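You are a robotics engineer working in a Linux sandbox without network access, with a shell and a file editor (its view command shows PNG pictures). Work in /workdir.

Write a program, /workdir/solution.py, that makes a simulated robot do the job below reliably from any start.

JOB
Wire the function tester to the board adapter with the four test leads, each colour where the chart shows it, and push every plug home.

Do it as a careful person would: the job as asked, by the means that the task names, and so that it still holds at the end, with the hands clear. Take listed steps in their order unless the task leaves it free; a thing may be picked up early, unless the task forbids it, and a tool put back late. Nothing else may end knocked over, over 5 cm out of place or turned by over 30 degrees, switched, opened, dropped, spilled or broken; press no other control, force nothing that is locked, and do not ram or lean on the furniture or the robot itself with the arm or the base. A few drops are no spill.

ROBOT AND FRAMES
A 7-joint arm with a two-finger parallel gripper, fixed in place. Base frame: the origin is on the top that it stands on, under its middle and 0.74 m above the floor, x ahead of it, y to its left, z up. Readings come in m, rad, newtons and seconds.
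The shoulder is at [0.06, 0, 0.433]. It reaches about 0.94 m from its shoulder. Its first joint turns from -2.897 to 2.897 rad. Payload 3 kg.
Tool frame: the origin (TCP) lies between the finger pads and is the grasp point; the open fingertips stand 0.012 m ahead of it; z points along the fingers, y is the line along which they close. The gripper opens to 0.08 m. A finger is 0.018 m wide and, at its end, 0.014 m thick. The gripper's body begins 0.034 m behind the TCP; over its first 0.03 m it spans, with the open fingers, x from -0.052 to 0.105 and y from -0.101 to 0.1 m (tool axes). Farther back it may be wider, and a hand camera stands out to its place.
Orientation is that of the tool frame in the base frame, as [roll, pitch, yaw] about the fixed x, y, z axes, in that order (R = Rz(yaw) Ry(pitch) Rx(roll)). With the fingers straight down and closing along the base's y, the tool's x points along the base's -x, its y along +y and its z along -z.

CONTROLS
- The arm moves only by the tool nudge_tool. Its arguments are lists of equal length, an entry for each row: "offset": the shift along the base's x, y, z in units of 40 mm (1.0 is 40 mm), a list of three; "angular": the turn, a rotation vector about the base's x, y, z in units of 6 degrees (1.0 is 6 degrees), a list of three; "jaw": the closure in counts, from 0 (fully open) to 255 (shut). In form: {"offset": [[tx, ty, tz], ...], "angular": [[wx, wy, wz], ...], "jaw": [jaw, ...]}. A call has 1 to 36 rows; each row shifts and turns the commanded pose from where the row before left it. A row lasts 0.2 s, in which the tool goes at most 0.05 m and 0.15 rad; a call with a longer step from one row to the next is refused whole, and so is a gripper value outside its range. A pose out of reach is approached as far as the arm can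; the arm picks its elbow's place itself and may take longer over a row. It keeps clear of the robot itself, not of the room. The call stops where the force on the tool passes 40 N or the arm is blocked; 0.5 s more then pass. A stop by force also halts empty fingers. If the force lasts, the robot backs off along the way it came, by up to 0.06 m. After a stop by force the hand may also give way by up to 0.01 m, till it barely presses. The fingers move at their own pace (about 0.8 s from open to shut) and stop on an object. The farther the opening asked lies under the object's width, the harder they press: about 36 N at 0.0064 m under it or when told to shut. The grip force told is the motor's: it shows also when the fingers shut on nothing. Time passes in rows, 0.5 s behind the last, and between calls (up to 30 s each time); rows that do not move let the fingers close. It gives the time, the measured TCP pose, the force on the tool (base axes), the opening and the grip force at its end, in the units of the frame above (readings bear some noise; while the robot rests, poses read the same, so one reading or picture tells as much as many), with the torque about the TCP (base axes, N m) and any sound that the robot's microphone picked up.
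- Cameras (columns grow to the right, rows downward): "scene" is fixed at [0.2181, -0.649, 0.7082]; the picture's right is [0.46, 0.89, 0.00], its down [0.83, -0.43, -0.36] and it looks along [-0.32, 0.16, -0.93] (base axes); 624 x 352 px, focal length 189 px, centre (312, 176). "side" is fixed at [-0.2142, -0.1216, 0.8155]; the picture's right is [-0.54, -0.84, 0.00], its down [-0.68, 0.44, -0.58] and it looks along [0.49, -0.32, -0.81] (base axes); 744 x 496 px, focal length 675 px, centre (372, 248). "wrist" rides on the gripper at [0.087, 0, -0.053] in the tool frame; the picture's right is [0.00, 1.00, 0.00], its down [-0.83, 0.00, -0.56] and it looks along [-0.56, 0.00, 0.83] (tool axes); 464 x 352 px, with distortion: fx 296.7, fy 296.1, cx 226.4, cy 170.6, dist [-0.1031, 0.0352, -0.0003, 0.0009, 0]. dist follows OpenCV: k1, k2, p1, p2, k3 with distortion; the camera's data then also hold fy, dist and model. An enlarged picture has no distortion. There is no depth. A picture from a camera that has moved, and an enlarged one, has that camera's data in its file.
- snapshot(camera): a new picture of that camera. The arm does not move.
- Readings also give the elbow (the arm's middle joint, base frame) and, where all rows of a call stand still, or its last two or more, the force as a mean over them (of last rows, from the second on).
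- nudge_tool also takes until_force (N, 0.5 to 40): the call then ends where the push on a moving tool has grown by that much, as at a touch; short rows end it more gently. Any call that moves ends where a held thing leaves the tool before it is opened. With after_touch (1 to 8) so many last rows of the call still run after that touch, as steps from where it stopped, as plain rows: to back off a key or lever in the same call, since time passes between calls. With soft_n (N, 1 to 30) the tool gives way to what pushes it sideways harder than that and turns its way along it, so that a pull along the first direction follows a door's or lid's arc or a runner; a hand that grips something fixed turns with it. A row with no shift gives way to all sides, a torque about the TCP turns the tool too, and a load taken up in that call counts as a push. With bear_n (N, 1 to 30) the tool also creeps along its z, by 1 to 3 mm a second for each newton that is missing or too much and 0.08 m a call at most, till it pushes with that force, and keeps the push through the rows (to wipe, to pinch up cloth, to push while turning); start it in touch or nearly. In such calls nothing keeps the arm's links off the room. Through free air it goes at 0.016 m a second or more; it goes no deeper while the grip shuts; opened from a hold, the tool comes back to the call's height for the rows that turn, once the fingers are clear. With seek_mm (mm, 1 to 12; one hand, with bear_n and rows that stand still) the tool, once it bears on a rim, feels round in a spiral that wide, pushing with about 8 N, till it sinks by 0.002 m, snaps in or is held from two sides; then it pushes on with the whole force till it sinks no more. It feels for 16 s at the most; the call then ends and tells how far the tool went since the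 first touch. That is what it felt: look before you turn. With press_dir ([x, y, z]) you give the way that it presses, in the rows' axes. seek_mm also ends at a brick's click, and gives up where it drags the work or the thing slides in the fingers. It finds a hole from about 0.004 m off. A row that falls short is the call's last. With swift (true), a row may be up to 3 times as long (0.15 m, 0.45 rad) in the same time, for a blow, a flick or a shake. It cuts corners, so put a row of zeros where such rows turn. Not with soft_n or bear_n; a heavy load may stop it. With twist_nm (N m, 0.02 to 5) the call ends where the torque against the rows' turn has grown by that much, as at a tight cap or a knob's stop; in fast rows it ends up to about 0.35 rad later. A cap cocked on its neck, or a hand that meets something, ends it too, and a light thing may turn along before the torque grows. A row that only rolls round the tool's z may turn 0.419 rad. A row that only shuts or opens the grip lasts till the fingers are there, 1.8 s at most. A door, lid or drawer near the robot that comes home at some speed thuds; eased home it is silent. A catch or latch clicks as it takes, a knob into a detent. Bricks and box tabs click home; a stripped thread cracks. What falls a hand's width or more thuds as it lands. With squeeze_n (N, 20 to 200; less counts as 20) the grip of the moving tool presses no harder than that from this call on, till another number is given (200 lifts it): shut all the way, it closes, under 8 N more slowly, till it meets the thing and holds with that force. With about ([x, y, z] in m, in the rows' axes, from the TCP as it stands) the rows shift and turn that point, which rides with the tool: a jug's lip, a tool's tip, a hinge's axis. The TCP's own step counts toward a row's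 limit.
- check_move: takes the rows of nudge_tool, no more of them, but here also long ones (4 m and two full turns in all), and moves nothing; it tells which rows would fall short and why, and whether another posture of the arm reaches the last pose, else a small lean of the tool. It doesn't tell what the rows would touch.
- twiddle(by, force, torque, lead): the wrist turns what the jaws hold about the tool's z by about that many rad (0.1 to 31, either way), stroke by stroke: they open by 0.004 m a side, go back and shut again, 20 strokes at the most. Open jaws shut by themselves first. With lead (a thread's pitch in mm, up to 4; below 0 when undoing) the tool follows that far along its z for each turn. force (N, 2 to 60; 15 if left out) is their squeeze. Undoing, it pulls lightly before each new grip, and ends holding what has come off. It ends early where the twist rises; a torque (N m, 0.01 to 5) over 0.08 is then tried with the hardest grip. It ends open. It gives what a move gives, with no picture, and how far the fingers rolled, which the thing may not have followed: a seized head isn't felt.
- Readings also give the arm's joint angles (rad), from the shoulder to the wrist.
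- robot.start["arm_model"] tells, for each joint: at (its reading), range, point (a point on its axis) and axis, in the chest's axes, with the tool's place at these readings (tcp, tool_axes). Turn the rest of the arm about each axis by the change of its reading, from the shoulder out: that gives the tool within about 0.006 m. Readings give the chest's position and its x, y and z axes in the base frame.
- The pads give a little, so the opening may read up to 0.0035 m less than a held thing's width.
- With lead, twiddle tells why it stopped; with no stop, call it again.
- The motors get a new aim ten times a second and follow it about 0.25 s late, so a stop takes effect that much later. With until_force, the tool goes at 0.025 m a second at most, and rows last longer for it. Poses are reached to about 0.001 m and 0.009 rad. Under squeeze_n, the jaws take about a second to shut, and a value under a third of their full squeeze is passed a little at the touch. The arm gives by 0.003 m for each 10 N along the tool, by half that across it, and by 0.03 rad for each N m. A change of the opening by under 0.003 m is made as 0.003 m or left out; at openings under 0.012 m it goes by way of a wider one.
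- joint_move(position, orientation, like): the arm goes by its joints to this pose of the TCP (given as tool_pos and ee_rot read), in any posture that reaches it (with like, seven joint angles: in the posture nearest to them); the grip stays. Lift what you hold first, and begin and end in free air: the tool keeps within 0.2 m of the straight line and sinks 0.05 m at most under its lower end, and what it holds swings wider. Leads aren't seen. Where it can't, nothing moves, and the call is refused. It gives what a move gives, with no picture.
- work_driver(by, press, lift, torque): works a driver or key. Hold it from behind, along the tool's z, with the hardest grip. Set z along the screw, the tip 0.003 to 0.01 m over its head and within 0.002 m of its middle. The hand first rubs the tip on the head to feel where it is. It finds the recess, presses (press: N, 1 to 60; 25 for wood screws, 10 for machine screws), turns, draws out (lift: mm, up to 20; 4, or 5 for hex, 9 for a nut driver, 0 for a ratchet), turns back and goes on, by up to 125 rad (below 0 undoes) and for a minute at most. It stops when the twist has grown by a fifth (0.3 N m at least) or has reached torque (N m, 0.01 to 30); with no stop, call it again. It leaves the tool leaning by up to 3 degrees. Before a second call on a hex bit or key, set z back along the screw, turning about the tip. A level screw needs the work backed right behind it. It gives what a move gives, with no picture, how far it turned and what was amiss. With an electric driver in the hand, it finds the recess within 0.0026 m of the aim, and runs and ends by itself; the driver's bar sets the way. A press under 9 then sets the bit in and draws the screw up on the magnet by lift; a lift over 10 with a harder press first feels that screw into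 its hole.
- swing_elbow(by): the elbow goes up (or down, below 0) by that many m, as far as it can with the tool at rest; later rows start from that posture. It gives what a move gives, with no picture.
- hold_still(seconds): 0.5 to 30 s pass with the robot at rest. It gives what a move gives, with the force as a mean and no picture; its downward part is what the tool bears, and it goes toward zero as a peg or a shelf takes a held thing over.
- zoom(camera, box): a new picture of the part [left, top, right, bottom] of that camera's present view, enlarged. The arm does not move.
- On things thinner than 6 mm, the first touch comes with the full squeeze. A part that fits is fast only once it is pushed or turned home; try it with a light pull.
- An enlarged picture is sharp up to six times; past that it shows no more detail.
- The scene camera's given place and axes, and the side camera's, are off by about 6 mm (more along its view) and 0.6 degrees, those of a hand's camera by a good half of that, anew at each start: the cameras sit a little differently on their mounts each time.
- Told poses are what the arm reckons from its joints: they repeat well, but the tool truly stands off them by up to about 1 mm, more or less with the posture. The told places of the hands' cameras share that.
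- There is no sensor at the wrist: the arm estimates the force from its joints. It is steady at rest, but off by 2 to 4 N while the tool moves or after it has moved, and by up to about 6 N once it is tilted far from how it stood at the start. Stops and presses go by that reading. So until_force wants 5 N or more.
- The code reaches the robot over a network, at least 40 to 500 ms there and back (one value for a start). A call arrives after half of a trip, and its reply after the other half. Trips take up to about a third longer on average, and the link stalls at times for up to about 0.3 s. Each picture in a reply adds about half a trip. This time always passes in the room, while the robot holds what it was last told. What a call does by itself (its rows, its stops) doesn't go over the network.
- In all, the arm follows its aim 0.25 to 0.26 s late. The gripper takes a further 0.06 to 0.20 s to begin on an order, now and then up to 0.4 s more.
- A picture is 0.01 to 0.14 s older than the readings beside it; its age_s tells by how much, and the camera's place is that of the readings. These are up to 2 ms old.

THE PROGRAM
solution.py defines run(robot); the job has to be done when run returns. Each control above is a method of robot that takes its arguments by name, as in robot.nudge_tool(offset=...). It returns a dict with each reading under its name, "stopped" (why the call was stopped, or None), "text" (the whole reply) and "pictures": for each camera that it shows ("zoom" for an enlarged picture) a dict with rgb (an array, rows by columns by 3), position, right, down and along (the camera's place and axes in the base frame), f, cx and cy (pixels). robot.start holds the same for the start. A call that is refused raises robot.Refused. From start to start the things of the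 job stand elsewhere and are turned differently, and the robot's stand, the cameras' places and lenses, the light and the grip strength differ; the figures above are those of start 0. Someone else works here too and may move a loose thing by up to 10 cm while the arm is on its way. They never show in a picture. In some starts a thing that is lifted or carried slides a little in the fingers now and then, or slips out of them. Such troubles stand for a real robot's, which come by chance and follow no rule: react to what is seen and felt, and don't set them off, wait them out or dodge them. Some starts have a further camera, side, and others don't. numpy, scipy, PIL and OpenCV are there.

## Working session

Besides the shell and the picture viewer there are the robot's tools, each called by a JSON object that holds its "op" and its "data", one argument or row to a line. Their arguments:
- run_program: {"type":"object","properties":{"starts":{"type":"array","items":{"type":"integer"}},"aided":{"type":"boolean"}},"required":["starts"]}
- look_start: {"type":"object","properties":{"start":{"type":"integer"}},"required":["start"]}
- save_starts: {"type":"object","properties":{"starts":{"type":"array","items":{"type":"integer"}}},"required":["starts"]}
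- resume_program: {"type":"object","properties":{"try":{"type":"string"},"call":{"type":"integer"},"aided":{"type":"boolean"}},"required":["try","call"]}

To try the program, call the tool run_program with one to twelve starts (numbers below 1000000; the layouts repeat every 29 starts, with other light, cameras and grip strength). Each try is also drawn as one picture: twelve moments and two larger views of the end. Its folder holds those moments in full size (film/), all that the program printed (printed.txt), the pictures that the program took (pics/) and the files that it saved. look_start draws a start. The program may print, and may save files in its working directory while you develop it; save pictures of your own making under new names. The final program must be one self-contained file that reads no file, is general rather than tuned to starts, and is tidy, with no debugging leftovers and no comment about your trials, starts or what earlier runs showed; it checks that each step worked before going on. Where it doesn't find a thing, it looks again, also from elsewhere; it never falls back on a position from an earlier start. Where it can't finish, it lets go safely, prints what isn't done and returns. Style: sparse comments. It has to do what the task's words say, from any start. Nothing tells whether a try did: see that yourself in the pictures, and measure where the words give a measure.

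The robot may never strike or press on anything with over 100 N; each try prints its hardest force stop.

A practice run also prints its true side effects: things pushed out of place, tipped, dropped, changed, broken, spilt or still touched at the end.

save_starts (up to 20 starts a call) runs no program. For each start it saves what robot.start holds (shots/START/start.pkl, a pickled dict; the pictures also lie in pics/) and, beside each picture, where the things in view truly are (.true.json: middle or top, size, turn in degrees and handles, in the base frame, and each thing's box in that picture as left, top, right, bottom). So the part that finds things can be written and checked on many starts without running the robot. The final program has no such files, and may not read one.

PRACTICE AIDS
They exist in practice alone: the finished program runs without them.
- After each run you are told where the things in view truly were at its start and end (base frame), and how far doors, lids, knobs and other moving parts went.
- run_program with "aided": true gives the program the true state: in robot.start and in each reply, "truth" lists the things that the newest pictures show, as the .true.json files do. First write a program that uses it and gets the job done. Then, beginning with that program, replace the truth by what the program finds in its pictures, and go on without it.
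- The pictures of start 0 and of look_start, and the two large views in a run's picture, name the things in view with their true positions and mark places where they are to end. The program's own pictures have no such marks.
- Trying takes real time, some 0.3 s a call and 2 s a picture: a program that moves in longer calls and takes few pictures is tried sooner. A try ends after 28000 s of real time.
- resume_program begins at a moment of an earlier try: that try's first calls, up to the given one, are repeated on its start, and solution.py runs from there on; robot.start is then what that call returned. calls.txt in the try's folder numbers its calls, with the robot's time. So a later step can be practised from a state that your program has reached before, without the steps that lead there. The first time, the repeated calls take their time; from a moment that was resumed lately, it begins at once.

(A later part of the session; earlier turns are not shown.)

```bash
cd /workdir; cat dev/p6_wire.py; cat dev/dbg.py
```

```text
    def study_chart(self):
        centre = self.origin + 0.216 * self.inward + 0.13 * UP
        for distance, slant, aside in ((0.48, 1.0, 0), (0.55, 0.9, 0), (0.45, 1.1, 0.06), (0.45, 1.1, -0.06)):
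            view = self.look(centre - 0.04 * self.inward + aside * self.along, distance, self.inward, slant, 0.3)
            wiring = view and read_chart(view, centre, self.along, turn(self.along, -0.33) @ UP)
            if wiring:
                self.wiring, self.open = wiring, set(wiring)
                return
        raise GiveUp("the chart could not be read")

    def plug_at(self, socket, depth=PIN, roll=0.0, height=0.0):
        entry = self.entries[socket]
        return Pose(self.sockets[socket] + depth * entry + height * UP, turn(entry, roll) @ level(entry))

    def seated(self, but=None):
        return [plug_block(self.plug_at(socket)) for socket in set(self.wiring) - self.open - {but}]

    def anchors(self, colour):
        return [self.plug_at(socket) for socket in set(self.wiring) - self.open if self.wiring[socket] == colour]

    def open_for(self, colour):
        return sorted(socket for socket in self.open if self.wiring[socket] == colour)

    def away(self, socket):
        return np.sign(self.along @ (self.sockets[socket] - self.arm.pivots[0]))

    def insertion(self, socket, held):
        """The tool's poses above the socket, before it and with the plug home."""
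        return [tool_for(self.plug_at(socket, depth, self.rolls[socket], height), held)
                for depth, height in ((-0.015, 0.04), (-0.015, 0), (PIN, 0))]

    def room(self, pose, gap, plugs):
        return np.minimum(self.arm.hand_room(pose, plugs), finger_room(pose, gap, plugs))

    def plan_sockets(self):
        """Near the stand the hand must lean away from it, and then needs some other sockets empty."""
        self.rolls, self.needs_empty, self.show_poses, held = {}, {}, {}, nominal_grip(LOW_GRIP)
        for socket in self.wiring:
            best = (np.inf, 0)
            for roll in np.arange(0, 0.7, 0.05):
                self.rolls[socket] = self.away(socket) * roll
                poses = self.insertion(socket, held)
                cost = 3 * roll + 300 * max(0, 0.01 - min(self.arm.hand_room(pose) for pose in poses))
                if cost < best[0]:
                    best = min(best, (cost + self.arm.route(poses)[1] / 3, self.rolls[socket]))
            self.rolls[socket] = best[1]
            self.needs_empty[socket] = {
                other for other in self.wiring if other != socket and 0.002 > min(
                    self.room(pose, 0.02, [plug_block(self.plug_at(other))]) for pose in self.insertion(socket, held))}
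            for aside in (0, 0.05, 0.1, 0.15):
                spot = self.sockets[socket] - 0.11 * self.inward + self.away(socket) * aside * self.along
                pose = self.show_poses[socket] = Pose(spot + 0.05 * UP, hand_axes(self.inward, -0.2))
                if self.arm.hand_room(pose) > 0.03 and self.arm.route([pose])[1] < 1.5:
                    break

    def screens(self):
        return [*STAND, *self.boxes, *self.seated(), *finger_blocks(self.arm.pose, self.arm.gap)]

    def survey(self):
        """The bench's map and the loose plugs by colour; looks from more places while some are missing."""
        bench = Bench(self.origin, self.inward, {self.wiring[socket] for socket in set(self.wiring) - self.open})
        side = np.sign(self.along @ (self.arm.pose.p - self.origin) + 1e-9)
        rounds = (((0.29, -0.15), (0, -0.18), (-0.29, -0.15)),
                  ((-0.15, -0.25), (0.15, -0.25), (0.38, -0.24), (0.36, 0), (-0.36, 0), (-0.38, -0.24)))
        self.arm.set_gap(0.08)
        for places, scatter in zip(rounds, (0.01, 0.04)):
            for u, n in places + self.arm.rng.uniform(-scatter, scatter, np.shape(places)):
                view = self.look(self.origin + side * u * self.along + n * self.inward, 0.43, self.inward, 0, 0.3)
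                if view:
                    bench.add(view, self.screens())
            loose = {colour: bench.plugs(colour, len(self.open_for(colour))) for colour in COLOURS}
            if sum(map(len, loose.values())) == len(self.open):
                break
        for colour, plugs in loose.items():
            if len(plugs) == len(self.open_for(colour)) - 1:
                plugs += filter(None, [bench.far_end(colour, (plugs + self.anchors(colour))[0])])
        return bench, loose

    def look_closely(self, bench, colour, plug):
        """Adds a look from straight above a plug to the map; gives the plug as seen there, or None."""
        middle = plug_block(plug).centre
        view = self.look(middle, 0.24, self.inward, 0, 0.1)
        if view:
            bench.add(view, self.screens())
        found = bench.plugs(colour, len(self.open_for(colour)))
        return min((seen for seen in found if np.linalg.norm(plug_block(seen).centre - middle) < 0.04),
                   key=lambda seen: np.linalg.norm(seen.p - plug.p), default=None)

    def cramped(self, plug):
        """For one or many plug poses: how hard it is for the arm to get at the plug."""
        pick = tool_for(plug, nominal_grip(LOW_GRIP))
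        radius = np.linalg.norm((pick.p - self.arm.pivots[0])[..., :2], axis=-1)
        return (100 * np.maximum(0, 0.02 - self.room(pick, GRIP_GAP, self.seated() + self.boxes[:2]))
                + 25 * np.maximum(0, np.abs(radius - 0.51) - 0.21))

    def laid_cable(self, colour):
        """Roughly where a lead will lie when both its plugs are in."""
        a, b = (boot_of(self.plug_at(socket)) for socket, its in self.wiring.items() if its == colour)
        t, span = np.linspace(0, 1, 60)[:, None], np.linalg.norm(b - a)
        sag = 0.54 * np.sqrt(max(0, LEAD_LENGTH ** 2 - span ** 2)) * self.inward
        pinch = 0.47 * (span - 0.16) * unit(b - a)
        return ((1 - t) ** 3 * a + t ** 3 * b
                + 3 * t * (1 - t) * ((1 - t) * (a + pinch) + t * (b - pinch) - sag))

    def foresee(self, bench, colour, plugs):
        """A lead as it lies, with all the ways to go on with it."""
        sockets, done = self.open_for(colour), Stage([], self.laid_cable(colour), [])

        def move(plug, socket, after, extra=0):
            cost = np.linalg.norm(self.sockets[socket] - plug.p) + min(3, self.cramped(plug))
            return Move(plug, socket, cost + extra, after)

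        stage = Stage(sockets, bench.spots(colour), [])
        if len(plugs) == 1:
            stage.moves = [move(plugs[0], socket, done) for socket in sockets]
        if len(plugs) == 2:
            halves = [bench.cable(colour, plug)[:22] for plug in plugs]
            for (a, b), (socket, rest) in product(((0, 1), (1, 0)), (sockets, sockets[::-1])):
                plug, partner, goal = plugs[a], plugs[b], self.plug_at(socket)
                grip, home = (pose.p - GRIP_AT * pose.R[:, 0] for pose in (plug, goal))
                chain = np.r_[[grip], spaced(np.r_[halves[a], halves[b][::-1]], 0.025), [partner.p - PIN * partner.R[:, 0]]]
                shifts = np.r_[np.linspace(grip, home - 0.09 * self.inward, 11), [home - 0.045 * self.inward, home]] - grip
                turns = wrap(angle_of(goal.R[:, 0]) - angle_of(plug.R[:, 0])) * np.minimum(1, np.arange(13) / 10)
                (cable,), ends = dragged(chain, shifts[:, None], turns[:, None])
                moved, cable = Pose(ends.p[0], ends.R[0]), spaced(cable, 0.005)
                sides = np.sign(np.array([plug.p - partner.p, goal.p - partner.p, goal.p - self.sockets[rest]]) @ self.along)
                extra = (0.5 * np.abs(np.diff(sides)).sum() + 3 * nearness(cable[:60], moved)
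                         + 10 * np.linalg.norm(plug_block(moved).centre - plug_block(partner).centre))
                stage.moves.append(move(plug, socket, Stage([rest], cable, [move(moved, rest, done)]), extra))
        return stage

    def blocks(self, socket, later):
        return any(socket in self.needs_empty[other] for other in later)

    def plan_moves(self, bench, loose):
        """The insertions that can come next, first those after which the fewest plugs get covered by cables."""
        @lru_cache(None)
        def hindrance(stage, move):
            return (100 * self.blocks(move.socket, stage.sockets) + 0.1 * (len(stage.sockets) == 1)
                    + (3 if len(stage.sockets) < 2 else 1) * nearness(stage.cable, move.plug))

        def options(stages):
            for i, stage in enumerate(stages):
                for move in stage.moves:
                    cost = move.cost + sum(hindrance(other, move) for other in stages if other is not stage)
                    yield cost + remaining((*stages[:i], move.after, *stages[i + 1:])), move

        @lru_cache(None)
        def remaining(stages):
            return min((cost for cost, _ in options(stages)), default=0)

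        ranked = sorted(options([self.foresee(bench, colour, loose[colour]) for colour in COLOURS]), key=lambda o: o[0])
        return [move for _, move in ranked if not self.blocks(move.socket, self.open)]

    def plan_grasp(self, bench, colour, plug):
        """A grip that leaves all cables outside the fingers; a higher one where a cable lies flat beside the plug."""
        others = bench.others(colour)
        covered = (bench.under(others, plug, GRIP_ZONE) > 0.6) | (bench.under(bench.layer(colour), plug, GRIP_ZONE) < 0.2)
        hanging = [bench.under(bench.layer(other) * (bench.ahead < HANGING), plug, BETWEEN_FINGERS).max() > 0.6
                   for other in bench.hanging - {colour} if other != "black"]
        if covered.sum() > 1 or any(hanging) or self.failures_at(plug.p) > 1:
            return None
        for high, skew in product((False, True), (0, 0.2, -0.2)):
            gripped, held = swivelled(plug, skew), nominal_grip(HIGH_GRIP if high else LOW_GRIP)
            poses = taking(tool_for(gripped, held))
            if (bench.under(bench.tall if high else bench.anything, gripped, UNDER_FINGERS).max() < 0.6
                    and min(self.room(pose, GRIP_GAP, self.seated() + self.boxes[:2]) for pose in poses) > 0.002
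                    and self.arm.route(poses)[1] < 5):
                return Grasp(plug, skew, held)
        return None

    def failures_at(self, spot):
        return sum(np.linalg.norm(spot - other) < 0.012 for other in self.failed)

    def ways(self, first, last):
        """Chains of tool poses from one pose to another, turning either way round."""
        swing = wrap(angle_of(last.R[:, 1]) - angle_of(first.R[:, 1]))
        for angle in (swing, swing - 2 * np.pi * np.sign(swing))[:1 + int(abs(swing) > 1.5)]:
            rest = Rotation.from_matrix((turn(UP, angle) @ first.R).T @ last.R).as_rotvec()
            count = int(max(np.linalg.norm(last.p - first.p) / 0.08, abs(angle) / 0.4, np.linalg.norm(rest) / 0.25))
            for arch in (0, 0.035, 0.07):
                poses = [Pose(first.p + t * (last.p - first.p) + arch * (t < 1) * UP,
                              turn(UP, t * angle) @ first.R @ Rotation.from_rotvec(t * rest).as_matrix())
                         for t in np.linspace(0, 1, count + 2)[1:]]
                if all(self.arm.hand_room(pose) > 0.012 for pose in poses[:-1]):
                    yield poses
                    break

    def plan_pickup(self, grasp, socket):
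        """The posture above the plug from which it can be carried to the socket, or None."""
        poses = taking(tool_for(swivelled(grasp.plug, grasp.skew), grasp.held))
        routes = [self.arm.route(poses + way) for way in self.ways(poses[-1], self.show_poses[socket])]
        chain, _ = min(routes, key=lambda route: route[1], default=(None, 0))
        return chain[0] if chain else None

    def sight_plug(self, colour, guess, spread, half_width):
        view = self.picture(guess.p - BODY_MIDDLE * guess.R[:, 0], half_width)
        return fit_plug(view, colour, guess, spread, finger_blocks(self.arm.pose, self.arm.gap))

    def take(self, colour, grasp, posture):
        arm = self.arm
        arm.set_gap(GRIP_GAP + 0.03 * abs(grasp.skew))
        if not arm.reach(posture):
            raise Setback("the plug was not reached")
        plug, match = self.sight_plug(colour, grasp.plug, (0.004, 0.004, 0, 0, 0, 0.1), 0.07)
        ahead, aside, _ = seen_from(grasp.plug, plug).p
        if match < 0.6 or abs(aside) > 0.008 or abs(ahead) > 0.015:
            raise Setback("the plug does not lie where it was seen")
        # Seen aslant, a plug that lies on a cable seems farther off than it is.
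        plug = shifted(plug, (np.clip(ahead, -0.002, 0.002) - ahead) * plug.R[:, 0])
        pick = tool_for(swivelled(plug, grasp.skew), grasp.held)
        self.shut_on_plug(pick)
        self.holding = pick
        for pose in taking(pick)[2:]:
            self.check_hold(arm.slide(pose, 0.01))

    def shut_on_plug(self, pose):
        arm = self.arm
        if arm.can_slide(pose) and arm.slide(shifted(pose, 0.02 * UP)) and arm.slide(pose, 0.004, until_force=8):
            arm.set_gap(0)
        if not 0.0105 < arm.gap < 0.0138:
            raise Setback("the fingers did not close on the plug alone")

    def check_hold(self, arrived=True):
        if self.arm.gap < 0.009:
            self.holding = None
            raise Setback("the plug slipped out")
        if not arrived:
            raise Setback("the hand was stopped on its way")

    def carry(self, goal, onward=()):
        for _ in range(3):
            routes = [(*self.arm.route([*way, *onward], holding=True), way) for way in self.ways(self.arm.pose, goal)]
            chain, _, way = min(routes, key=lambda route: route[1], default=(None, 0, ()))
            if chain:
                for q in chain[:len(way)]:
                    self.check_hold(self.arm.to_posture(q))
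                return
        raise Setback("no way was found for the plug")

    def in_hand(self, colour, held):
        """How the plug really lies between the fingers."""
        expected = carried_by(self.arm.pose, held)
        plug, match = self.sight_plug(colour, expected, (0.003, 0.001, 0.003, 0, 0.1, 0), 0.04)
        self.check_hold()
        slid = seen_from(expected, plug)
        if match < 0.75 or abs(slid.R[2, 0]) > 0.3 or np.linalg.norm(slid.p) > 0.016:
            raise Setback("the plug has slid too far in the fingers")
        return carried_by(held, Pose(slid.p * [1, 0, 1], slid.R))

    def depth_in(self, socket, plug):
        return (plug.p - self.sockets[socket]) @ self.entries[socket]

    def advance(self, socket, held, depth, step, **guards):
        """Moves along the socket's axis till the pin is that deep; gives the depth that it reached."""
        arm = self.arm
        rest = depth - self.depth_in(socket, carried_by(arm.aim, held))
        arm.slide(shifted(arm.aim, rest * self.entries[socket]), step, **guards)
        self.check_hold()
        return self.depth_in(socket, carried_by(arm.pose, held))

    def enter(self, socket, held):
< truncated lines 263-317 >
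... held)[2]])
        arm.set_gap(0.02)
        if not chain or not arm.reach(chain[0]):
            raise Setback("the plug was not reached")
        self.shut_on_plug(pose)
        arm.heard.discard("snap")
        self.push_home(socket, held, (18,) if self.is_home(socket) else (23, 32))

    def review(self, box):
        """Looks at a box's plugs from above, to see how deep each is in its socket."""
        self.arm.set_gap(0.08)
        view = self.look(self.sockets[5 * box + 2] - 0.035 * self.inward, 0.25, self.inward, 0.1, 0.12)
        if not view:
            raise Setback("the plugs could not be looked at")
        screens = [*STAND[:2], *self.boxes, *finger_blocks(self.arm.pose, self.arm.gap)]
        for socket in [socket for socket in self.depths if socket // 5 == box]:
            guess = self.plug_at(socket, PIN - 0.002, self.rolls[socket])
            plug, match = fit_plug(view, self.wiring[socket], guess, (0.004, 0.001, 0, 0, 0, 0), screens, self.seated())
            self.depths[socket] = self.depth_in(socket, plug)
            if match < 0.5 or self.depths[socket] < 0.001:
                self.open.add(socket)
                self.unpressed.discard(socket)
            else:
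                self.open.discard(socket)
                if not self.is_home(socket) and self.pressed.count(socket) < 5:
                    self.unpressed.add(socket)
        self.unchecked.remove(box)

    def let_go(self):
        """Lays a plug that is still held back where it lay, opens the hand a little and draws it back."""
        arm = self.arm
        if self.holding is not None:
            above, pick = taking(self.holding)[:2]
            try:
                arm.slide(shifted(arm.pose, UP * max(0, 0.08 - arm.pose.p[2])))
                self.carry(above)
            except Setback:
                pass
            if self.holding is not None:
                arm.slide(shifted(arm.pose, UP * (pick.p[2] + 0.002 - arm.pose.p[2])), 0.005, until_force=8)
            self.holding = None
        if not arm.near(arm.aim, 0.002, 1):
            arm.slide(arm.pose, 0.004)
        if arm.gap < 0.016:
            arm.set_gap(0.02)
        if arm.pose.p[2] < 0.09:
            arm.slide(shifted(arm.pose, -arm.pose.R[:, 2] * min(0.075, 0.11 - arm.pose.p[2])))

    def drags(self, bench, colour, plug, partners):
        """Ways to draw a plug by its cable to a place where it can be taken: (cost, grip pose, shift)."""
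        cable, own, others = bench.cable(colour, plug), bench.layer(colour), bench.others(colour)
        to_any, to_tall = bench.clearances(colour, np.r_[[plug.p], cable[:20]])
        anchors, spine = self.anchors(colour), patch((-46, -37, -28), (0,))
        to_edge = np.inf if anchors else max(0, BENCH_DEPTH + ((cable - self.origin) @ self.inward).min())
        for i in range(2, min(len(cable) - 1, 31), 2):
            run, ends = flat(cable[i - 1] - cable[i + 1]), cable[i] + PULLS
            spot, beside = Pose(cable[i], level(run)), np.abs(AROUND_CABLE[:, 1]) > 0.0075
            if (bench.under(others, spot, AROUND_CABLE).max() > 0.5 or bench.at(own, cable[i - 1:i + 2]).min() < 0.3
                    or bench.under(own, spot, AROUND_CABLE[beside]).max() > 0.6
                    or -(cable[i] - self.origin) @ self.inward > BENCH_DEPTH - 0.025):
                continue
            steps = np.linspace(0.1, 1, 10)[:, None, None] * PULLS
            chain = np.r_[spaced(cable[i::-1], 0.02), [plug.p - PIN * plug.R[:, 0]]]
            _, plugs = dragged(chain, steps, np.zeros(steps.shape[:2]))
            cost = (self.cramped(plugs) + 3 * np.linalg.norm(PULLS, axis=1) + 0.04 * i
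                    + 5 * np.clip((0.05 - bench.under(to_tall, plugs, spine).min(-1)) / 0.03, 0, 1)
                    + 2 * np.clip(1 - bench.under(to_any, plugs, spine).min(-1) / 0.04, 0, 1)
                    + 2 * np.clip(1.5 - bench.at(to_tall, cable[i] + steps).min(0) / 0.02, 0, 1)
                    + 0.5 * (1 - plugs.R[..., 0] @ self.inward) + 15 * np.maximum(0, -PULLS @ self.inward - to_edge))
            allowed = ((unit(PULLS) @ run < 0.3) | (i < 5)) & (np.linalg.norm(plugs.p - plug.p, axis=1) > 0.02)
            for points in (ends, plugs.p):
                allowed &= (points - self.origin) @ self.inward > 0.03 - BENCH_DEPTH
                allowed &= np.abs((points - self.origin) @ self.along) < 0.42
            for boot in map(boot_of, partners + anchors):
                slack = max(0.8 * (LEAD_LENGTH - 0.01 * i), np.linalg.norm(cable[i] - boot))
                cost += (200 if anchors else 20) * np.maximum(0, np.linalg.norm(ends - boot, axis=1) - slack)
            for swing in (0, 0.5, -0.5, np.pi, np.pi + 0.5, np.pi - 0.5):
                grip = Pose(cable[i] * [1, 1, 0] + 0.013 * UP, hand_axes(turn(UP, swing) @ run, 0))
                rooms = [self.room(shifted(grip, t * PULLS), 0.02, self.seated() + self.boxes[:2]) for t in (0, 0.5, 1)]
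                for k in np.flatnonzero(allowed & (cost < 10) & (np.min(rooms, 0) > 0.003) & (not self.failures_at(grip.p))):
                    yield cost[k] + 0.8 * abs(np.sin(swing)), grip, PULLS[k]

    def plan_drag(self, bench, colour, plug, partners):
        unreachable = []
        for _, grip, shift in sorted(self.drags(bench, colour, plug, partners), key=lambda option: option[0]):
            if sum(grip is other for other in unreachable) < 2 and len(unreachable) < 80:
                chain, cost = self.arm.route([shifted(grip, by) for by in (0.08 * UP, 0, shift / 2, shift)])
                if cost < 4:
                    return grip, shift, chain[0]
                unreachable.append(grip)
        return None

    def drag(self, grip, shift, posture):
        arm = self.arm
        self.failed.append(grip.p)
        arm.set_gap(0.02)
        if not (arm.reach(posture) and arm.can_slide(grip) and arm.slide(shifted(grip, 0.012 * UP))):
            raise Setback("the cable was not reached")
        arm.slide(shifted(grip, -0.006 * UP), 0.0015, until_force=6)
        if arm.pose.p[2] < grip.p[2] + 0.0015:
            arm.slide(shifted(arm.pose, 0.0007 * UP))
            arm.set_gap(0)
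        if not 0.0008 < arm.gap < 0.0048:
            raise Setback("the cable was not caught")
        arm.slide(shifted(grip, 0.006 * UP))
        goal = shifted(grip, shift + 0.006 * UP)
        if not (arm.can_slide(goal) and arm.slide(goal, 0.005, until_force=7)):
            raise Setback("the cable was not drawn all the way")

    def step(self):
        """Puts in the next plug, or first draws it to where it can be taken."""
        bench, loose = self.survey()
        tried = set()
        for move in self.plan_moves(bench, loose):
            if id(move.plug) in tried:
                continue
            tried.add(id(move.plug))
            colour = self.wiring[move.socket]
            plug = self.look_closely(bench, colour, move.plug)
            grasp = plug and self.plan_grasp(bench, colour, plug)
            posture = grasp and self.plan_pickup(grasp, move.socket)
            if posture is not None:
                return self.connect(move.socket, grasp, posture)
            drag = self.plan_drag(bench, colour, plug or move.plug, [p for p in loose[colour] if p is not move.plug])
            if drag:
                return self.drag(*drag)
        self.failed, self.unchecked = [], {socket // 5 for socket in self.depths}
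        raise Setback("no plug can be taken or drawn free")

    def wire(self):
        self.find_boxes()
        self.study_chart()
        self.plan_sockets()
        fewest, patience = len(self.open), PATIENCE
        while self.unchecked or self.unpressed or self.open:
            if not patience:
                raise GiveUp("no more headway was made")
            try:
                if self.unchecked:
                    self.review(min(self.unchecked))
                elif self.unpressed:
                    self.press(min(self.unpressed))
                else:
                    self.step()
            except (Setback, self.robot.Refused) as setback:
                print(f"Trying again: {setback}.")
            self.let_go()
            if "pop" in self.arm.heard:
                self.arm.heard.remove("pop")
                self.unchecked = {0, 1}
            patience = PATIENCE if len(self.open) < fewest else patience - 1
            fewest = min(fewest, len(self.open))

    def report(self):
        missing = [f"{colour} in {SOCKET_NAMES[socket]}" for socket, colour in sorted(self.wiring.items())
                   if not self.is_home(socket)]
        if not self.wiring:
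            print("Not done: no lead is plugged in.")
        elif missing:
            print(f"Not done: {', '.join(missing)}.")
        else:
            print("Done: all plugs are home.")


def run(robot):
    job = Job(robot)
    try:
        job.wire()
    except Exception as reason:
        print(f"Stopping: {reason}.")
        with suppress(robot.Refused):
            job.let_go()
    job.report()


# ---- development logging
import pickle, time, traceback
np.set_printoptions(precision=3, suppress=True, linewidth=200)
_run = run
def run(robot):
    LOG = []; out = open('trace.txt', 'w'); state = {}
    def say(*a): out.write(' '.join(map(str, a)) + '\n'); out.flush()
    def brief(v):
        if isinstance(v, Pose): return f'P{np.round(v.p*1000,1).tolist()}'
        if isinstance(v, np.ndarray): return str(np.round(v,3).tolist())
        if isinstance(v, float): return f'{v:.4g}'
        if isinstance(v, (tuple, list)): return '(' + ','.join(brief(x) for x in v) + ')'
        if isinstance(v, dict): return '{' + ','.join(f'{k}:{brief(x)}' for k, x in v.items()) + '}'
        return str(v)[:60] if isinstance(v, (str, int, bool, set, np.generic, type(None))) else type(v).__name__
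    stack = []
    def wrap_(cls, name, quiet=False):
        f = getattr(cls, name)
        def g(self, *a, **k):
            if cls is Job: state['job'] = self
            if not quiet: say('  ' * (len(stack) - 1) + '>', name, brief(a) if name in ('connect','drag','sight_plug','press') else '')
            if name in ('drag', 'connect'):
                b = state['survey'][0]; px = lambda p: tuple(int(x) for x in (p - b.corner) @ b.axes * 1000)
                p, q = (a[0].p, a[0].p + a[1]) if name == 'drag' else (a[1].plug.p, self.sockets[a[0]])
                cv2.arrowedLine(state['im'], px(p), px(q), (255, 0, 255) if name == 'drag' else (0, 200, 200), 2)
                cv2.imwrite(f'map{state["n"]:02d}.png', state['im'][50:560, 30:1070, ::-1]); state['drags'] = state.get('drags', 0) + (name == 'drag')
            stack.append(name)
            try:
                r = f(self, *a, **k)
            except Setback as e:
                say('  ' * len(stack), '!', e, self.arm.q) if not hasattr(e,'told') else 0; e.told=1; raise
            except Exception:
                if name == 'wire': say(traceback.format_exc()); real_print(traceback.format_exc()[-500:])
                raise
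            finally: stack.pop()
            if name == 'review': say('  depths', {s: round(float(x) * 1000, 1) for s, x in self.depths.items() if s // 5 == a[0]}, self.open)
            if name == 'survey': state['survey'] = r; state['n'] = state.get('n', 0) + 1; say('  MAP', state['n'], 'missing' * (len(self.open) - sum(map(len, r[1].values()))))
            if r is not None and not quiet and name != 'survey': say('  ' * len(stack) + '<', name, brief(r))
            if name == 'picture':
                LOG.append(dict(stack=list(stack), picture=r.picture, tool=tuple(self.arm.pose), gap=self.arm.gap, fix=self.fix, truth=state.get('truth'), args=state.get('args'), open=set(self.open), n=state.get('n', 0)))
                if 'sight_plug' in stack: say('  ' * len(stack), 'pic', len(LOG) - 1)
            if name == 'plan_sockets': say(brief(self.rolls), self.needs_empty)
            if name in ('survey', 'look_closely'):
                b, loose = state['survey']
                im = (255 * (1 - b.layers @ np.array([[0,1,1],[0,.2,1],[1,.7,0],[1,1,1]]))).clip(0, 255).astype(np.uint8)
                im[~np.isfinite(b.range)] = (200, 255, 200)
                for c in COLOURS:
                    for pl in loose[c]:
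                        cv2.polylines(im, [np.round((pl.p + np.array([[0,0,0],[-.014,.009,0],[-.048,.009,0],[-.048,-.009,0],[-.014,-.009,0]]) @ pl.R.T - b.corner) @ b.axes * 1000).astype(np.int32)], True, (0,160,0), 2)
                state['im'] = im
                cv2.imwrite(f'map{state["n"]:02d}.png', im[50:560, 30:1070, ::-1])
            return r
        setattr(cls, name, g)
    for n in 'plan_sockets survey look_closely take carry in_hand enter let_go connect drag sight_plug press review wire'.split():
        if hasattr(Job, n): wrap_(Job, n)
    wrap_(Job, 'picture', True)
    for n in ('sight_plug', 'in_hand'):
        def keep(f):
            def g(self, *a, **k):
                state['args'] = [tuple(x) if isinstance(x, Pose) else x for x in a]
                return f(self, *a, **k)
            return g
        setattr(Job, n, keep(getattr(Job, n)))
    class Spy:
        Refused = robot.Refused; start = robot.start; count = 0
        def __getattr__(self, name):
            def call(**k):
                Spy.count += 1
                try: r = getattr(robot, name)(**k)
                except robot.Refused as e:
                    say('   REFUSED', name, str(e)[:200], state['job'].arm.q, np.array(k.get('like', 0))); raise
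                if 'truth' in r and name in ('zoom', 'snapshot'): state['truth'] = r['truth']
                if name == 'check_move':
                    if 'fall short' in r['text']: say('   SHORT', r['text'][:200])
                elif name == 'nudge_tool' or r.get('stopped'):
                    j = state.get('job'); heard = [l for l in r['text'].split('\n') if 'heard' in l or 'sank' in l or 'first touch' in l]
                    extra = {a: b for a, b in k.items() if a in ('until_force', 'seek_mm')}
                    say('  ' * len(stack), f'#{Spy.count} t{r["time"]:.0f}', name[:5], extra or '', np.round(np.array(r['tool_pos']) * 1000, 1), 'F', np.round(r['wrist_force'], 1), 'gap', round(r['finger_gap'] * 1000, 1), (r['stopped'] or '')[:70], [h[:160] for h in heard] or '')
                return r
            return call
    global print
    said = []; import builtins; real_print = builtins.print
    def print(text):
        if text not in said: real_print(text)
        said.append(text)
    try:
        _run(Spy())
    except Exception:
        say(traceback.format_exc()); print(traceback.format_exc()[-400:])
    finally:
        j = state.get('job')
        pickle.dump(dict(log=LOG, **{k: getattr(j, k, None) for k in ('fix', 'origin', 'inward', 'sockets', 'entries', 'wiring')}), open('log.pkl', 'wb'))
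        real_print('END open', j and j.open, 'time', j and j.arm.reply['time'], 'calls', Spy.count, 'setbacks', len(said), 'drags', state.get('drags'))
```

```bash
cd /workdir; sed -n 258,322p dev/p6_wire.py; cat dev/tr.sh dev/maps.py dev/ed.py; ls runs | tail -8
```

```text
        arm.slide(shifted(arm.aim, rest * self.entries[socket]), step, **guards)
        self.check_hold()
        return self.depth_in(socket, carried_by(arm.pose, held))

    def enter(self, socket, held):
        """Gets the pin into the socket, feeling for it if the pin meets the rim."""
        arm, before = self.arm, self.insertion(socket, held)[1]
        self.check_hold(arm.can_slide(before) and arm.slide(before, 0.005, until_force=10))
        self.advance(socket, held, -0.005, 0.004, until_force=8)
        depth = self.advance(socket, held, 0.01, 0.0012, until_force=7)
        if depth > 0.0035:
            return
        self.advance(socket, held, depth - 0.003, 0.002)
        arm.feel(bear_n=20, seek_mm=5, press_dir=self.entries[socket].tolist())
        self.check_hold()
        if self.depth_in(socket, carried_by(arm.pose, held)) < 0.005:
            self.advance(socket, held, -0.015, 0.004)
            raise Setback("the pin did not find the socket")

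    def push_home(self, socket, held, forces):
        for force in forces:
            if "snap" not in self.arm.heard:
                pushing = -np.dot(self.arm.reply["wrist_force"], self.entries[socket])
                self.advance(socket, held, PIN + 0.018, 0.001, until_force=float(np.clip(force - pushing, 5, force)))

    def connect(self, socket, grasp, posture):
        colour = self.wiring[socket]
        self.failed.append(grasp.plug.p)
        self.take(colour, grasp, posture)
        self.carry(self.show_poses[socket], self.insertion(socket, grasp.held)[:1])
        held = self.in_hand(colour, grasp.held)
        above, *onward = self.insertion(socket, held)
        if min(self.room(pose, 0.013, self.seated()) for pose in onward) < -0.002:
            raise Setback("the hand has no room at the socket")
        self.carry(above, onward)
        self.arm.heard.discard("snap")
        self.enter(socket, held)
        self.holding, self.failed, self.depths[socket] = None, [], PIN
        self.open.remove(socket)
        self.unchecked.add(socket // 5)
        self.push_home(socket, held, (23, 32))
        if not self.open:
            self.unchecked, self.unpressed = {0, 1}, set(self.wiring)
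        elif "snap" in self.arm.heard:
            self.unchecked.clear()

    def is_home(self, socket):
        return socket not in self.open and self.depths[socket] > PIN - 0.0022

    def press(self, socket):
        """Grips a plug that is in its socket afresh and pushes it as far as it goes."""
        arm, held = self.arm, nominal_grip(LOW_GRIP)
        self.unpressed.remove(socket)
        self.pressed.append(socket)
        if all(other // 5 != socket // 5 for other in self.unpressed):
            self.unchecked.add(socket // 5)
        pose = tool_for(self.plug_at(socket, min(PIN, self.depths[socket]), self.rolls[socket]), held)
        if self.room(pose, 0.02, self.seated(but=socket)) < -0.001:
            return
        chain, _ = arm.route([shifted(pose, 0.06 * UP), pose, self.insertion(socket, held)[2]])
        arm.set_gap(0.02)
        if not chain or not arm.reach(chain[0]):
            raise Setback("the plug was not reached")
        self.shut_on_plug(pose)
        arm.heard.discard("snap")
# compact trace: tr.sh run [from to]
grep -v "> survey\|> choose\| pic \|gap 80\|gap 79\|in_hand\|> carry\|> take\|> let_go\|> sight_plug\|study_chart\|plan_leans" /workdir/runs/$1/trace.txt | sed -e 's/stopped in row \([0-9]*\): the force on the tool changed by as much as was.\{0,5\}/STOP\1 /; s/nudge //; s/until_force/uf/; s/  */ /g; s/, 6.5\]/]/g; s/\(\.[0-9]\)[0-9]\{4,\}/\1/g' | sed -e 's/^\(> connect ([0-9],P\[[^]]*\],[-0-9.]*\),P\[[^,]*, [^,]*, \([^]]*\)\].*/\1 h\2/' | cut -c1-${4:-210} | sed -n "${2:-1},${3:-1000}p"
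import sys,cv2,numpy as np
sys.path.insert(0,'/workdir/dev')
from u import mont
r=sys.argv[1];L=[]
for k in sys.argv[2:]:
    im=cv2.imread(f'/workdir/runs/{r}/map{int(k):02d}.png')[50:470,100:940].copy();cv2.putText(im,k,(5,410),0,1,(0,0,0),2)
    L.append(cv2.resize(im,None,fx=.6,fy=.6,interpolation=cv2.INTER_AREA))
mont(L,3,'/workdir/v/m.png',rgb=False)
def sub(f,*pairs):
    s=open('/workdir/dev/'+f).read()
    for a,b in zip(pairs[::2],pairs[1::2]):
        assert s.count(a)==1,(f,s.count(a),a)
        s=s.replace(a,b)
    open('/workdir/dev/'+f,'w').write(s)
def between(f,a,b,new):
    s=open('/workdir/dev/'+f).read()
    i=s.index(a);j=s.index(b,i) if b else len(s)
    open('/workdir/dev/'+f,'w').write(s[:i]+new+s[j:])
012_start6
013_start0
013_start17
013_start6
014_start0
014_start17
014_start6
015_start6
```

{"op": "run_program", "data": {
  "starts": [0,6,17],
  "aided": true
}}

```text
start 0: the program ran to its end; ended at 830 s after 547 calls; force stops 2, the hardest at 48 N; side effects: none; picture: runs/016_start0/film.png
truly, at the start (base frame, m): red test lead middle [0.2, -0.493, 0.003]; red test plug middle [0.264, -0.357, 0.007], turned -46.0 degrees; red test plug middle [0.34, -0.437, 0.007], turned -46.0 degrees; black test lead middle [0.054, -0.325, 0.003]; black test plug middle [0.099, -0.183, 0.007], turned -40.0 degrees; black test plug middle [0.186, -0.251, 0.007], turned -40.0 degrees; yellow test lead middle [0.401, -0.623, 0.003]; yellow test plug middle [0.478, -0.495, 0.007], turned -53.0 degrees; yellow test plug middle [0.545, -0.582, 0.007], turned -53.0 degrees; blue test lead middle [0.094, -0.366, 0.004]; blue test plug middle [0.149, -0.232, 0.007], turned -42.0 degrees; blue test plug middle [0.234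, -0.303, 0.007], turned -40.0 degrees
truly, at the end (base frame, m): red test lead middle [0.25, -0.373, 0.013]; red test plug middle [0.222, -0.181, 0.035], turned -44.0 degrees; red test plug middle [0.441, -0.4, 0.036], turned -45.0 degrees; black test lead middle [0.29, -0.386, 0.021]; black test plug middle [0.251, -0.209, 0.036], turned -45.0 degrees; black test plug middle [0.498, -0.456, 0.036], turned -45.0 degrees; yellow test lead middle [0.311, -0.425, 0.021]; yellow test plug middle [0.413, -0.372, 0.036], turned -45.0 degrees; yellow test plug middle [0.307, -0.266, 0.036], turned -45.0 degrees; blue test lead middle [0.34, -0.474, 0.015]; blue test plug middle [0.335, -0.294, 0.036], turned -45.0 degrees; blue test plug middle [0.526, -0.485, 0.036], turned -45.0 degrees; wiring chart middle [0.526, -0.148, 0.133], turned -43.0 degrees
Trying again: the hand was stopped on its way.
Trying again: the fingers did not close on the plug alone.
Done: all plugs are home.
END open set() time 829.6 calls 547 setbacks 4 drags 2

start 6: the program ran to its end; ended at 806 s after 534 calls; force stops 0; side effects: none; picture: runs/016_start6/film.png
truly, at the start (base frame, m): red test lead middle [0.635, -0.232, 0.004]; red test plug middle [0.52, -0.135, 0.007], turned 28.0 degrees; red test plug middle [0.617, -0.083, 0.007], turned 28.0 degrees; black test lead middle [0.253, -0.193, 0.003]; black test plug middle [0.171, -0.068, 0.007], turned 12.0 degrees; black test plug middle [0.278, -0.045, 0.007], turned 12.0 degrees; yellow test lead middle [0.702, -0.271, 0.002]; yellow test plug middle [0.603, -0.158, 0.007], turned 20.0 degrees; yellow test plug middle [0.706, -0.12, 0.007], turned 20.0 degrees; blue test lead middle [0.521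, -0.167, 0.004]; blue test plug middle [0.415, -0.06, 0.007], turned 24.0 degrees; blue test plug middle [0.516, -0.016, 0.007], turned 24.0 degrees
truly, at the end (base frame, m): red test lead middle [0.449, -0.041, 0.033]; red test plug middle [0.285, 0.029, 0.036], turned 0.0 degrees; red test plug middle [0.595, 0.029, 0.036], turned 0.0 degrees; black test lead middle [0.512, -0.064, 0.021]; black test plug middle [0.675, 0.029, 0.036], turned 0.0 degrees; black test plug middle [0.325, 0.029, 0.036], turned 0.0 degrees; yellow test lead middle [0.483, -0.089, 0.023]; yellow test plug middle [0.555, 0.029, 0.036], turned 0.0 degrees; yellow test plug middle [0.405, 0.029, 0.036], turned 0.0 degrees; blue test lead middle [0.559, -0.088, 0.02]; blue test plug middle [0.445, 0.029, 0.036], turned 0.0 degrees; blue test plug middle [0.715, 0.029, 0.036], turned 0.0 degrees; wiring chart middle [0.491, 0.262, 0.133], turned 0.0 degrees
Trying again: the cable was not drawn all the way.
Done: all plugs are home.
END open set() time 805.5 calls 534 setbacks 2 drags 2

start 17: the program ran to its end; ended at 1437 s after 796 calls; force stops 0; side effects: none; picture: runs/016_start17/film.png
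truly, at the start (base frame, m): red test lead middle [0.284, -0.237, 0.003]; red test plug middle [0.178, -0.339, 0.007], turned 108.0 degrees; red test plug middle [0.131, -0.239, 0.007], turned 112.0 degrees; black test lead middle [0.195, -0.7, 0.003]; black test plug middle [0.086, -0.803, 0.007], turned 112.0 degrees; black test plug middle [0.045, -0.701, 0.007], turned 112.0 degrees; yellow test lead middle [0.356, -0.184, 0.004]; yellow test plug middle [0.215, -0.185, 0.009], turned 65.0 degrees; yellow test plug middle [0.24, -0.077, 0.007], turned 64.0 degrees; blue test lead middle [0.272, -0.544, 0.003]; blue test plug middle [0.128, -0.587, 0.007], turned 85.0 degrees; blue test plug middle [0.137, -0.477, 0.007], turned 85.0 degrees; wiring chart middle [-0.162, -0.379, 0.133], turned 90.0 degrees
truly, at the end (base frame, m): red test lead middle [0.18, -0.474, 0.014]; red test plug middle [0.07, -0.615, 0.036], turned 90.0 degrees; red test plug middle [0.07, -0.305, 0.036], turned 90.0 degrees; black test lead middle [0.169, -0.4, 0.025]; black test plug middle [0.071, -0.225, 0.036], turned 90.0 degrees; black test plug middle [0.07, -0.575, 0.036], turned 90.0 degrees; yellow test lead middle [0.198, -0.342, 0.01]; yellow test plug middle [0.07, -0.495, 0.036], turned 90.0 degrees; yellow test plug middle [0.138, -0.119, 0.007], turned 24.0 degrees; blue test lead middle [0.195, -0.319, 0.015]; blue test plug middle [0.071, -0.455, 0.036], turned 90.0 degrees; blue test plug middle [0.071, -0.185, 0.036], turned 89.0 degrees; wiring chart middle [-0.162, -0.379, 0.133], turned 90.0 degrees
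Trying again: no plug can be taken or drawn free.
Trying again: the plug was not reached.
Traceback (most recent call last):
  File "solution.py", line 1355, in g
    r = f(self, *a, **k)
  File "solution.py", line 1289, in wire
    raise GiveUp("no more headway was made")
<run_path>.GiveUp: no more headway was made

Stopping: no more headway was made.
Not done: yellow in A.
END open {5} time 1436.5 calls 796 setbacks 13 drags 7
```

```bash
cd /workdir; sh dev/tr.sh 016_start17 | grep -v "^ *#" | grep -v "look_closely\|> wire\|> enter" | cut -c1-150 | head -150; ls runs/016_start17
```

```text
> plan_sockets 
{0:-0,1:-0,3:-0,4:-0,5:-0,6:-0,8:-0.25,9:-0.45} {0: set(), 1: set(), 3: set(), 4: set(), 5: set(), 6: set(), 8: set(), 9: {8, 6}}
 MAP 1 
> connect (9,(P[106.0, -473.9],0,P[-32.5, 0.0, 20.3]),[-0.564, 0.753, -0.652, 2.296, 0.449, 0.408, 1.69])
 < sight_plug (P[107.2, -475.8],0.9239)
 < sight_plug (P[137.2, -285.9, 59.5],0.8898)
 MAP 2 
> connect (4,(P[125.7, -588.7],-0.2,P[-32.5, 0.0, 20.3]),[-0.979, 0.726, -0.376, 2.226, 0.035, 0.051, 0.928])
 < sight_plug (P[126.2, -587.1],0.8863)
 < sight_plug (P[136.5, -456.3, 59.7],0.9358)
 MAP 3 
> drag (P[180.8, -647.7, 13.0],[0.129, -0.054, 0.0],[-1.305, 0.86, -0.084, 1.709, 0.118, 0.577, 1.259])
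 MAP 4 
> connect (1,(P[130.2, -720.0],0,P[-32.5, 0.0, 20.3]),[-1.101, 1.084, -0.353, 1.358, 0.019, 0.764, 1.676])
 < sight_plug (P[132.6, -722.4],0.9097)
 < sight_plug (P[137.6, -576.3, 60.0],0.925)
 MAP 5 
> drag (P[250.5, -744.4, 13.0],[0.054, 0.129, 0.0],[-1.304, 1.211, -0.027, 1.011, 0.031, 0.919, 1.272])
 MAP 6 
> connect (8,(P[151.0, -738.6],0,P[-32.5, 0.0, 20.3]),[-1.154, 1.018, -0.263, 1.492, -0.103, 0.528, 1.249])
 < sight_plug (P[154.4, -741.8],0.9105)
 < sight_plug (P[137.1, -275.8, 58.6],0.9151)
 MAP 7 
> drag (P[343.3, -180.4, 13.0],[-0.071, -0.071, 0.0],[-0.562, 0.413, 0.068, 2.816, 0.301, -0.091, -3.315])
 MAP 8 
> drag (P[279.2, -209.7, 13.0],[-0.0, -0.2, 0.0],[-0.13, 0.462, -0.306, 2.707, 1.63, 0.135, 1.368])
 MAP 9 
> drag (P[379.4, -391.5, 13.0],[-0.141, 0.141, 0.0],[-0.839, 0.583, -0.035, 2.31, 0.078, 0.25, 1.108])
 MAP 10 
> drag (P[283.6, -253.7, 13.0],[0.054, 0.129, 0.0],[-0.022, 0.528, -0.517, 2.65, 1.485, 0.253, -0.334])
 MAP 11 
> connect (6,(P[74.1, -293.1],0,P[-32.5, 0.0, 20.3]),[-1.933, 0.435, 0.408, 2.677, -1.107, 0.477, -3.071])
 < sight_plug (P[74.6, -294.1],0.9374)
 < sight_plug (P[137.4, -306.1, 59.8],0.9436)
 MAP 12 
> drag (P[227.8, -448.7, 13.0],[0.129, -0.054, 0.0],[-1.549, 0.575, 0.242, 2.368, -0.558, 0.249, -3.432])
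 MAP 13 
> connect (0,(P[217.5, -426.9],0,P[-32.5, 0.0, 20.3]),[0.01, 1.21, -1.077, 2.106, 1.14, 1.063, 1.956])
 < sight_plug (P[218.7, -427.2],0.941)
 < sight_plug (P[137.9, -616.2, 59.3],0.9314)
 MAP 14 
> connect (3,(P[168.1, -300.1],0,P[-32.5, 0.0, 20.3]),[-0.213, 0.565, -0.424, 2.787, 0.932, -0.058, 1.098])
 < sight_plug (P[168.0, -299.9],0.8834)
 < sight_plug (P[135.8, -496.1, 62.0],0.9182)
 MAP 15 
> review 
 depths {4: 13.5, 1: 13.6, 0: 13.0, 3: 13.7} {5}
> review 
 depths {9: 11.4, 8: 11.5, 6: 12.1} {5}
> press (8)
> press (9)
> review 
 depths {9: 11.5, 8: 12.5, 6: 11.5} {5}
> press (6)
 ! the plug was not reached [ 0.178 0.562 -1.714 2.859 1.103 1.018 0.108]
> press (9)
> review 
 depths {9: 11.4, 8: 13.3, 6: 11.5} {5}
> press (6)
 ! the plug was not reached [ 0.176 0.562 -1.712 2.857 1.103 1.018 0.108]
> press (9)
> review 
 depths {9: 11.2, 8: 12.2, 6: 11.9} {5}
> press (9)
> review 
 depths {9: 11.2, 8: 12.3, 6: 11.9} {5}
> press (9)
> review 
 depths {9: 11.2, 8: 13.0, 6: 11.9} {5}
 MAP 16 
> review 
 depths {4: 13.3, 1: 13.5, 0: 13.1, 3: 13.8} {5}
> review 
 depths {9: 12.1, 8: 12.4, 6: 12.0} {5}
 MAP 17 
> review 
 depths {4: 13.1, 1: 13.6, 0: 13.1, 3: 14.0} {5}
> review 
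 depths {9: 11.9, 8: 12.5, 6: 12.0} {5}
 MAP 18 
> review 
 depths {4: 13.6, 1: 13.7, 0: 13.6, 3: 13.9} {5}
> review 
 depths {9: 10.9, 8: 12.4, 6: 12.2} {5}
 MAP 19 
> review 
 depths {4: 13.3, 1: 13.8, 0: 13.2, 3: 14.0} {5}
> review 
 depths {9: 11.5, 8: 13.5, 6: 12.7} {5}
 MAP 20 
> review 
 depths {4: 13.4, 1: 13.8, 0: 13.2, 3: 14.3} {5}
> review 
 depths {9: 12.1, 8: 11.8, 6: 12.3} {5}
 MAP 21 
> review 
 depths {4: 13.4, 1: 13.8, 0: 13.3, 3: 13.9} {5}
> review 
 depths {9: 11.0, 8: 12.5, 6: 11.8} {5}
 MAP 22 
> review 
 depths {4: 13.5, 1: 14.1, 0: 13.2, 3: 13.9} {5}
> review 
 depths {9: 11.3, 8: 11.7, 6: 12.4} {5}
> press (8)
> review 
 depths {9: 12.4, 8: 12.0, 6: 12.9} {5}
 MAP 23 
Traceback (most recent call last):
 File "solution.py", line 1355, in g
 r = f(self, *a, **k)
 File "solution.py", line 1289, in wire
 raise GiveUp("no more headway was made")
<run_path>.GiveUp: no more headway was made

calls.txt
film
film.png
log.pkl
map01.png
map02.png
map03.png
map04.png
map05.png
map06.png
map07.png
map08.png
map09.png
map10.png
map11.png
map12.png
map13.png
map14.png
map15.png
map16.png
map17.png
map18.png
map19.png
map20.png
map21.png
map22.png
map23.png
pics
printed.txt
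solution.py
trace.txt
```

```bash
cd /workdir; python dev/maps.py 016_start17 1 2 3 4 5 6 7 8 9 10 11 12
```

```text
(no output)
```

View /workdir/v/m.png

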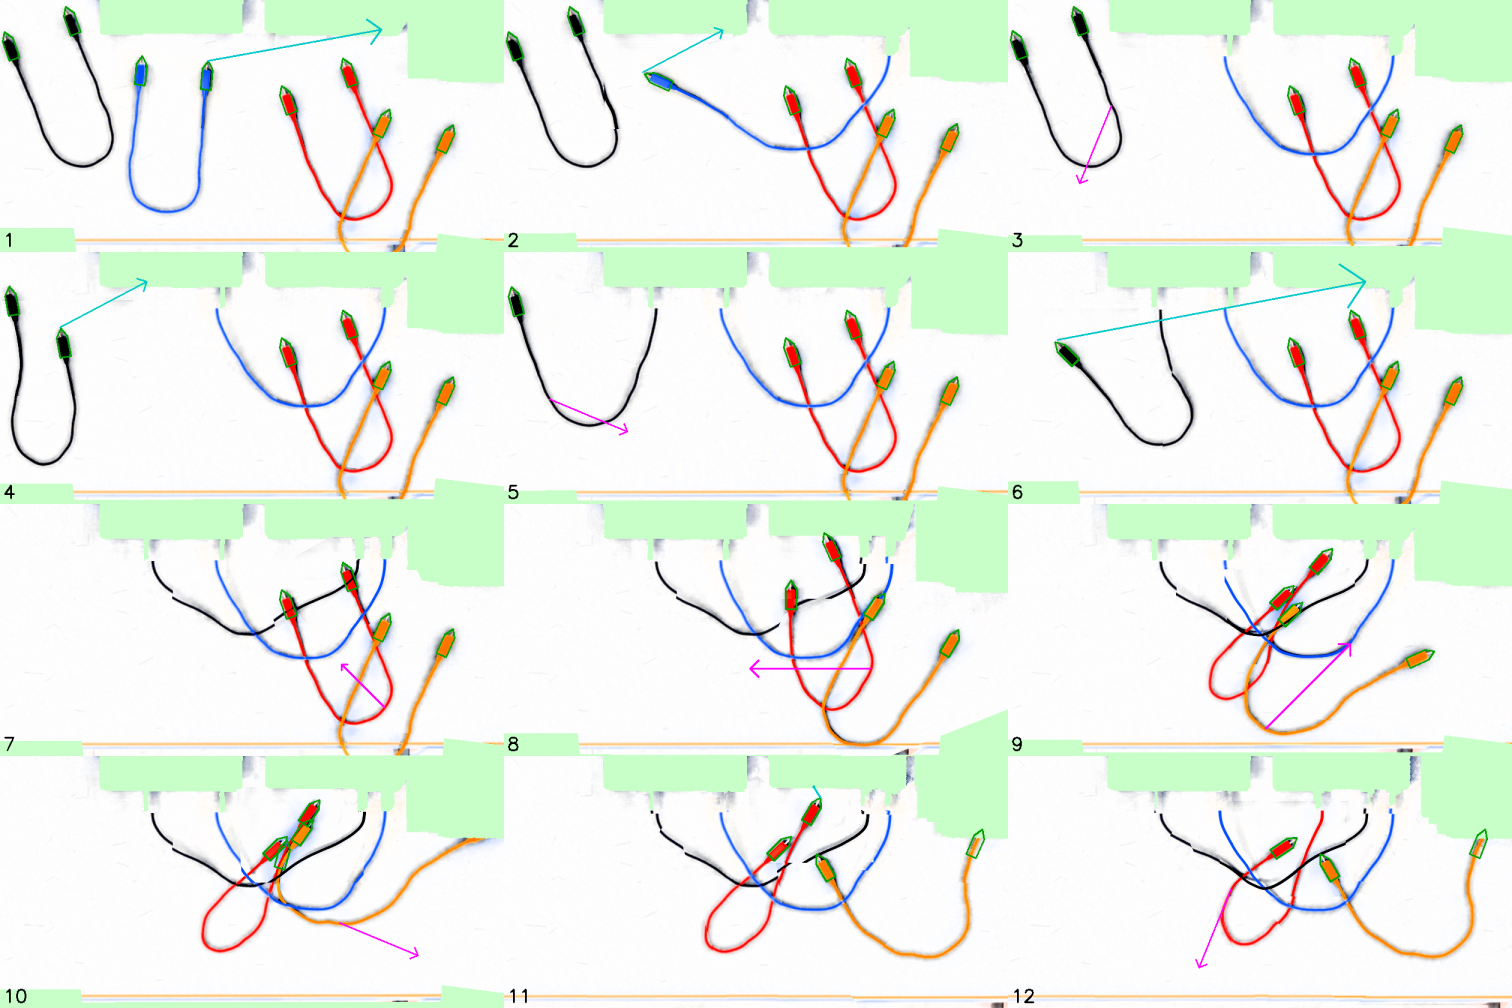

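```bash
cd /workdir; python dev/maps.py 016_start17 13 14 15 16 17 18; cat dev/t13.py dev/off.py
```

```text
exec(open('/workdir/dev/off.py').read())
for r in sys.argv[1:]:
    j,d=load(r);j.plan_sockets()
    g=[e for e in d['log'] if e['stack'][-1:]==['survey']][:3]
    b=Bench(j.origin,j.inward,set())
    for e in g: b.add(View(e['picture'],e['fix']),[*STAND,*j.boxes,*finger_blocks(Pose(*e['tool']),.08)])
    t=time.time();loose={c:b.plugs(c,2) for c in COLOURS};print(r,{c:len(p) for c,p in loose.items()},time.time()-t)
    t=time.time();M=j.plan_moves(b,loose);print(time.time()-t)
    un=lambda p:np.round([(p-j.origin)@j.along,(p-j.origin)@j.inward],2)
    for m in M[:4]: print('  ',j.wiring[m.socket],un(m.plug.p),m.socket,round(m.cost,2),j.plan_grasp(b,j.wiring[m.socket],m.plug) is not None)
    for c in('black','yellow'):
      for p in loose[c]:
        if j.plan_grasp(b,c,p) is None:
            t=time.time();D=j.plan_drag(b,c,p,[q for q in loose[c] if q is not p]);print('  drag',c,un(p.p),D and (un(D[0].p),un(D[1]+j.origin)),round(time.time()-t,1),np.round(un(b.far_end(c,p).p),2))
import sys,pickle,time,json;sys.path.insert(0,'/workdir/dev')
from u import mont,start
for f in('p1_base','p2_arm','p3_view','p4_leads'): exec(open(f'/workdir/dev/{f}.py').read())
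exec(open('/workdir/dev/p5_job.py').read()+open('/workdir/dev/p6_wire.py').read())
np.set_printoptions(precision=3,suppress=True,linewidth=200)
def load(r):
    d=pickle.load(open(f'/workdir/runs/{r}/log.pkl','rb'));s=int(r.split('start')[1])
    class R: start=start(s%29)
    j=Job(R);j.fix=d['fix'];j.place_boxes([d['sockets'][2],d['sockets'][7]],d['inward'])
    j.sockets,j.entries,j.wiring=d['sockets'],d['entries'],d['wiring'];j.open=set(j.wiring)
    return j,d
```

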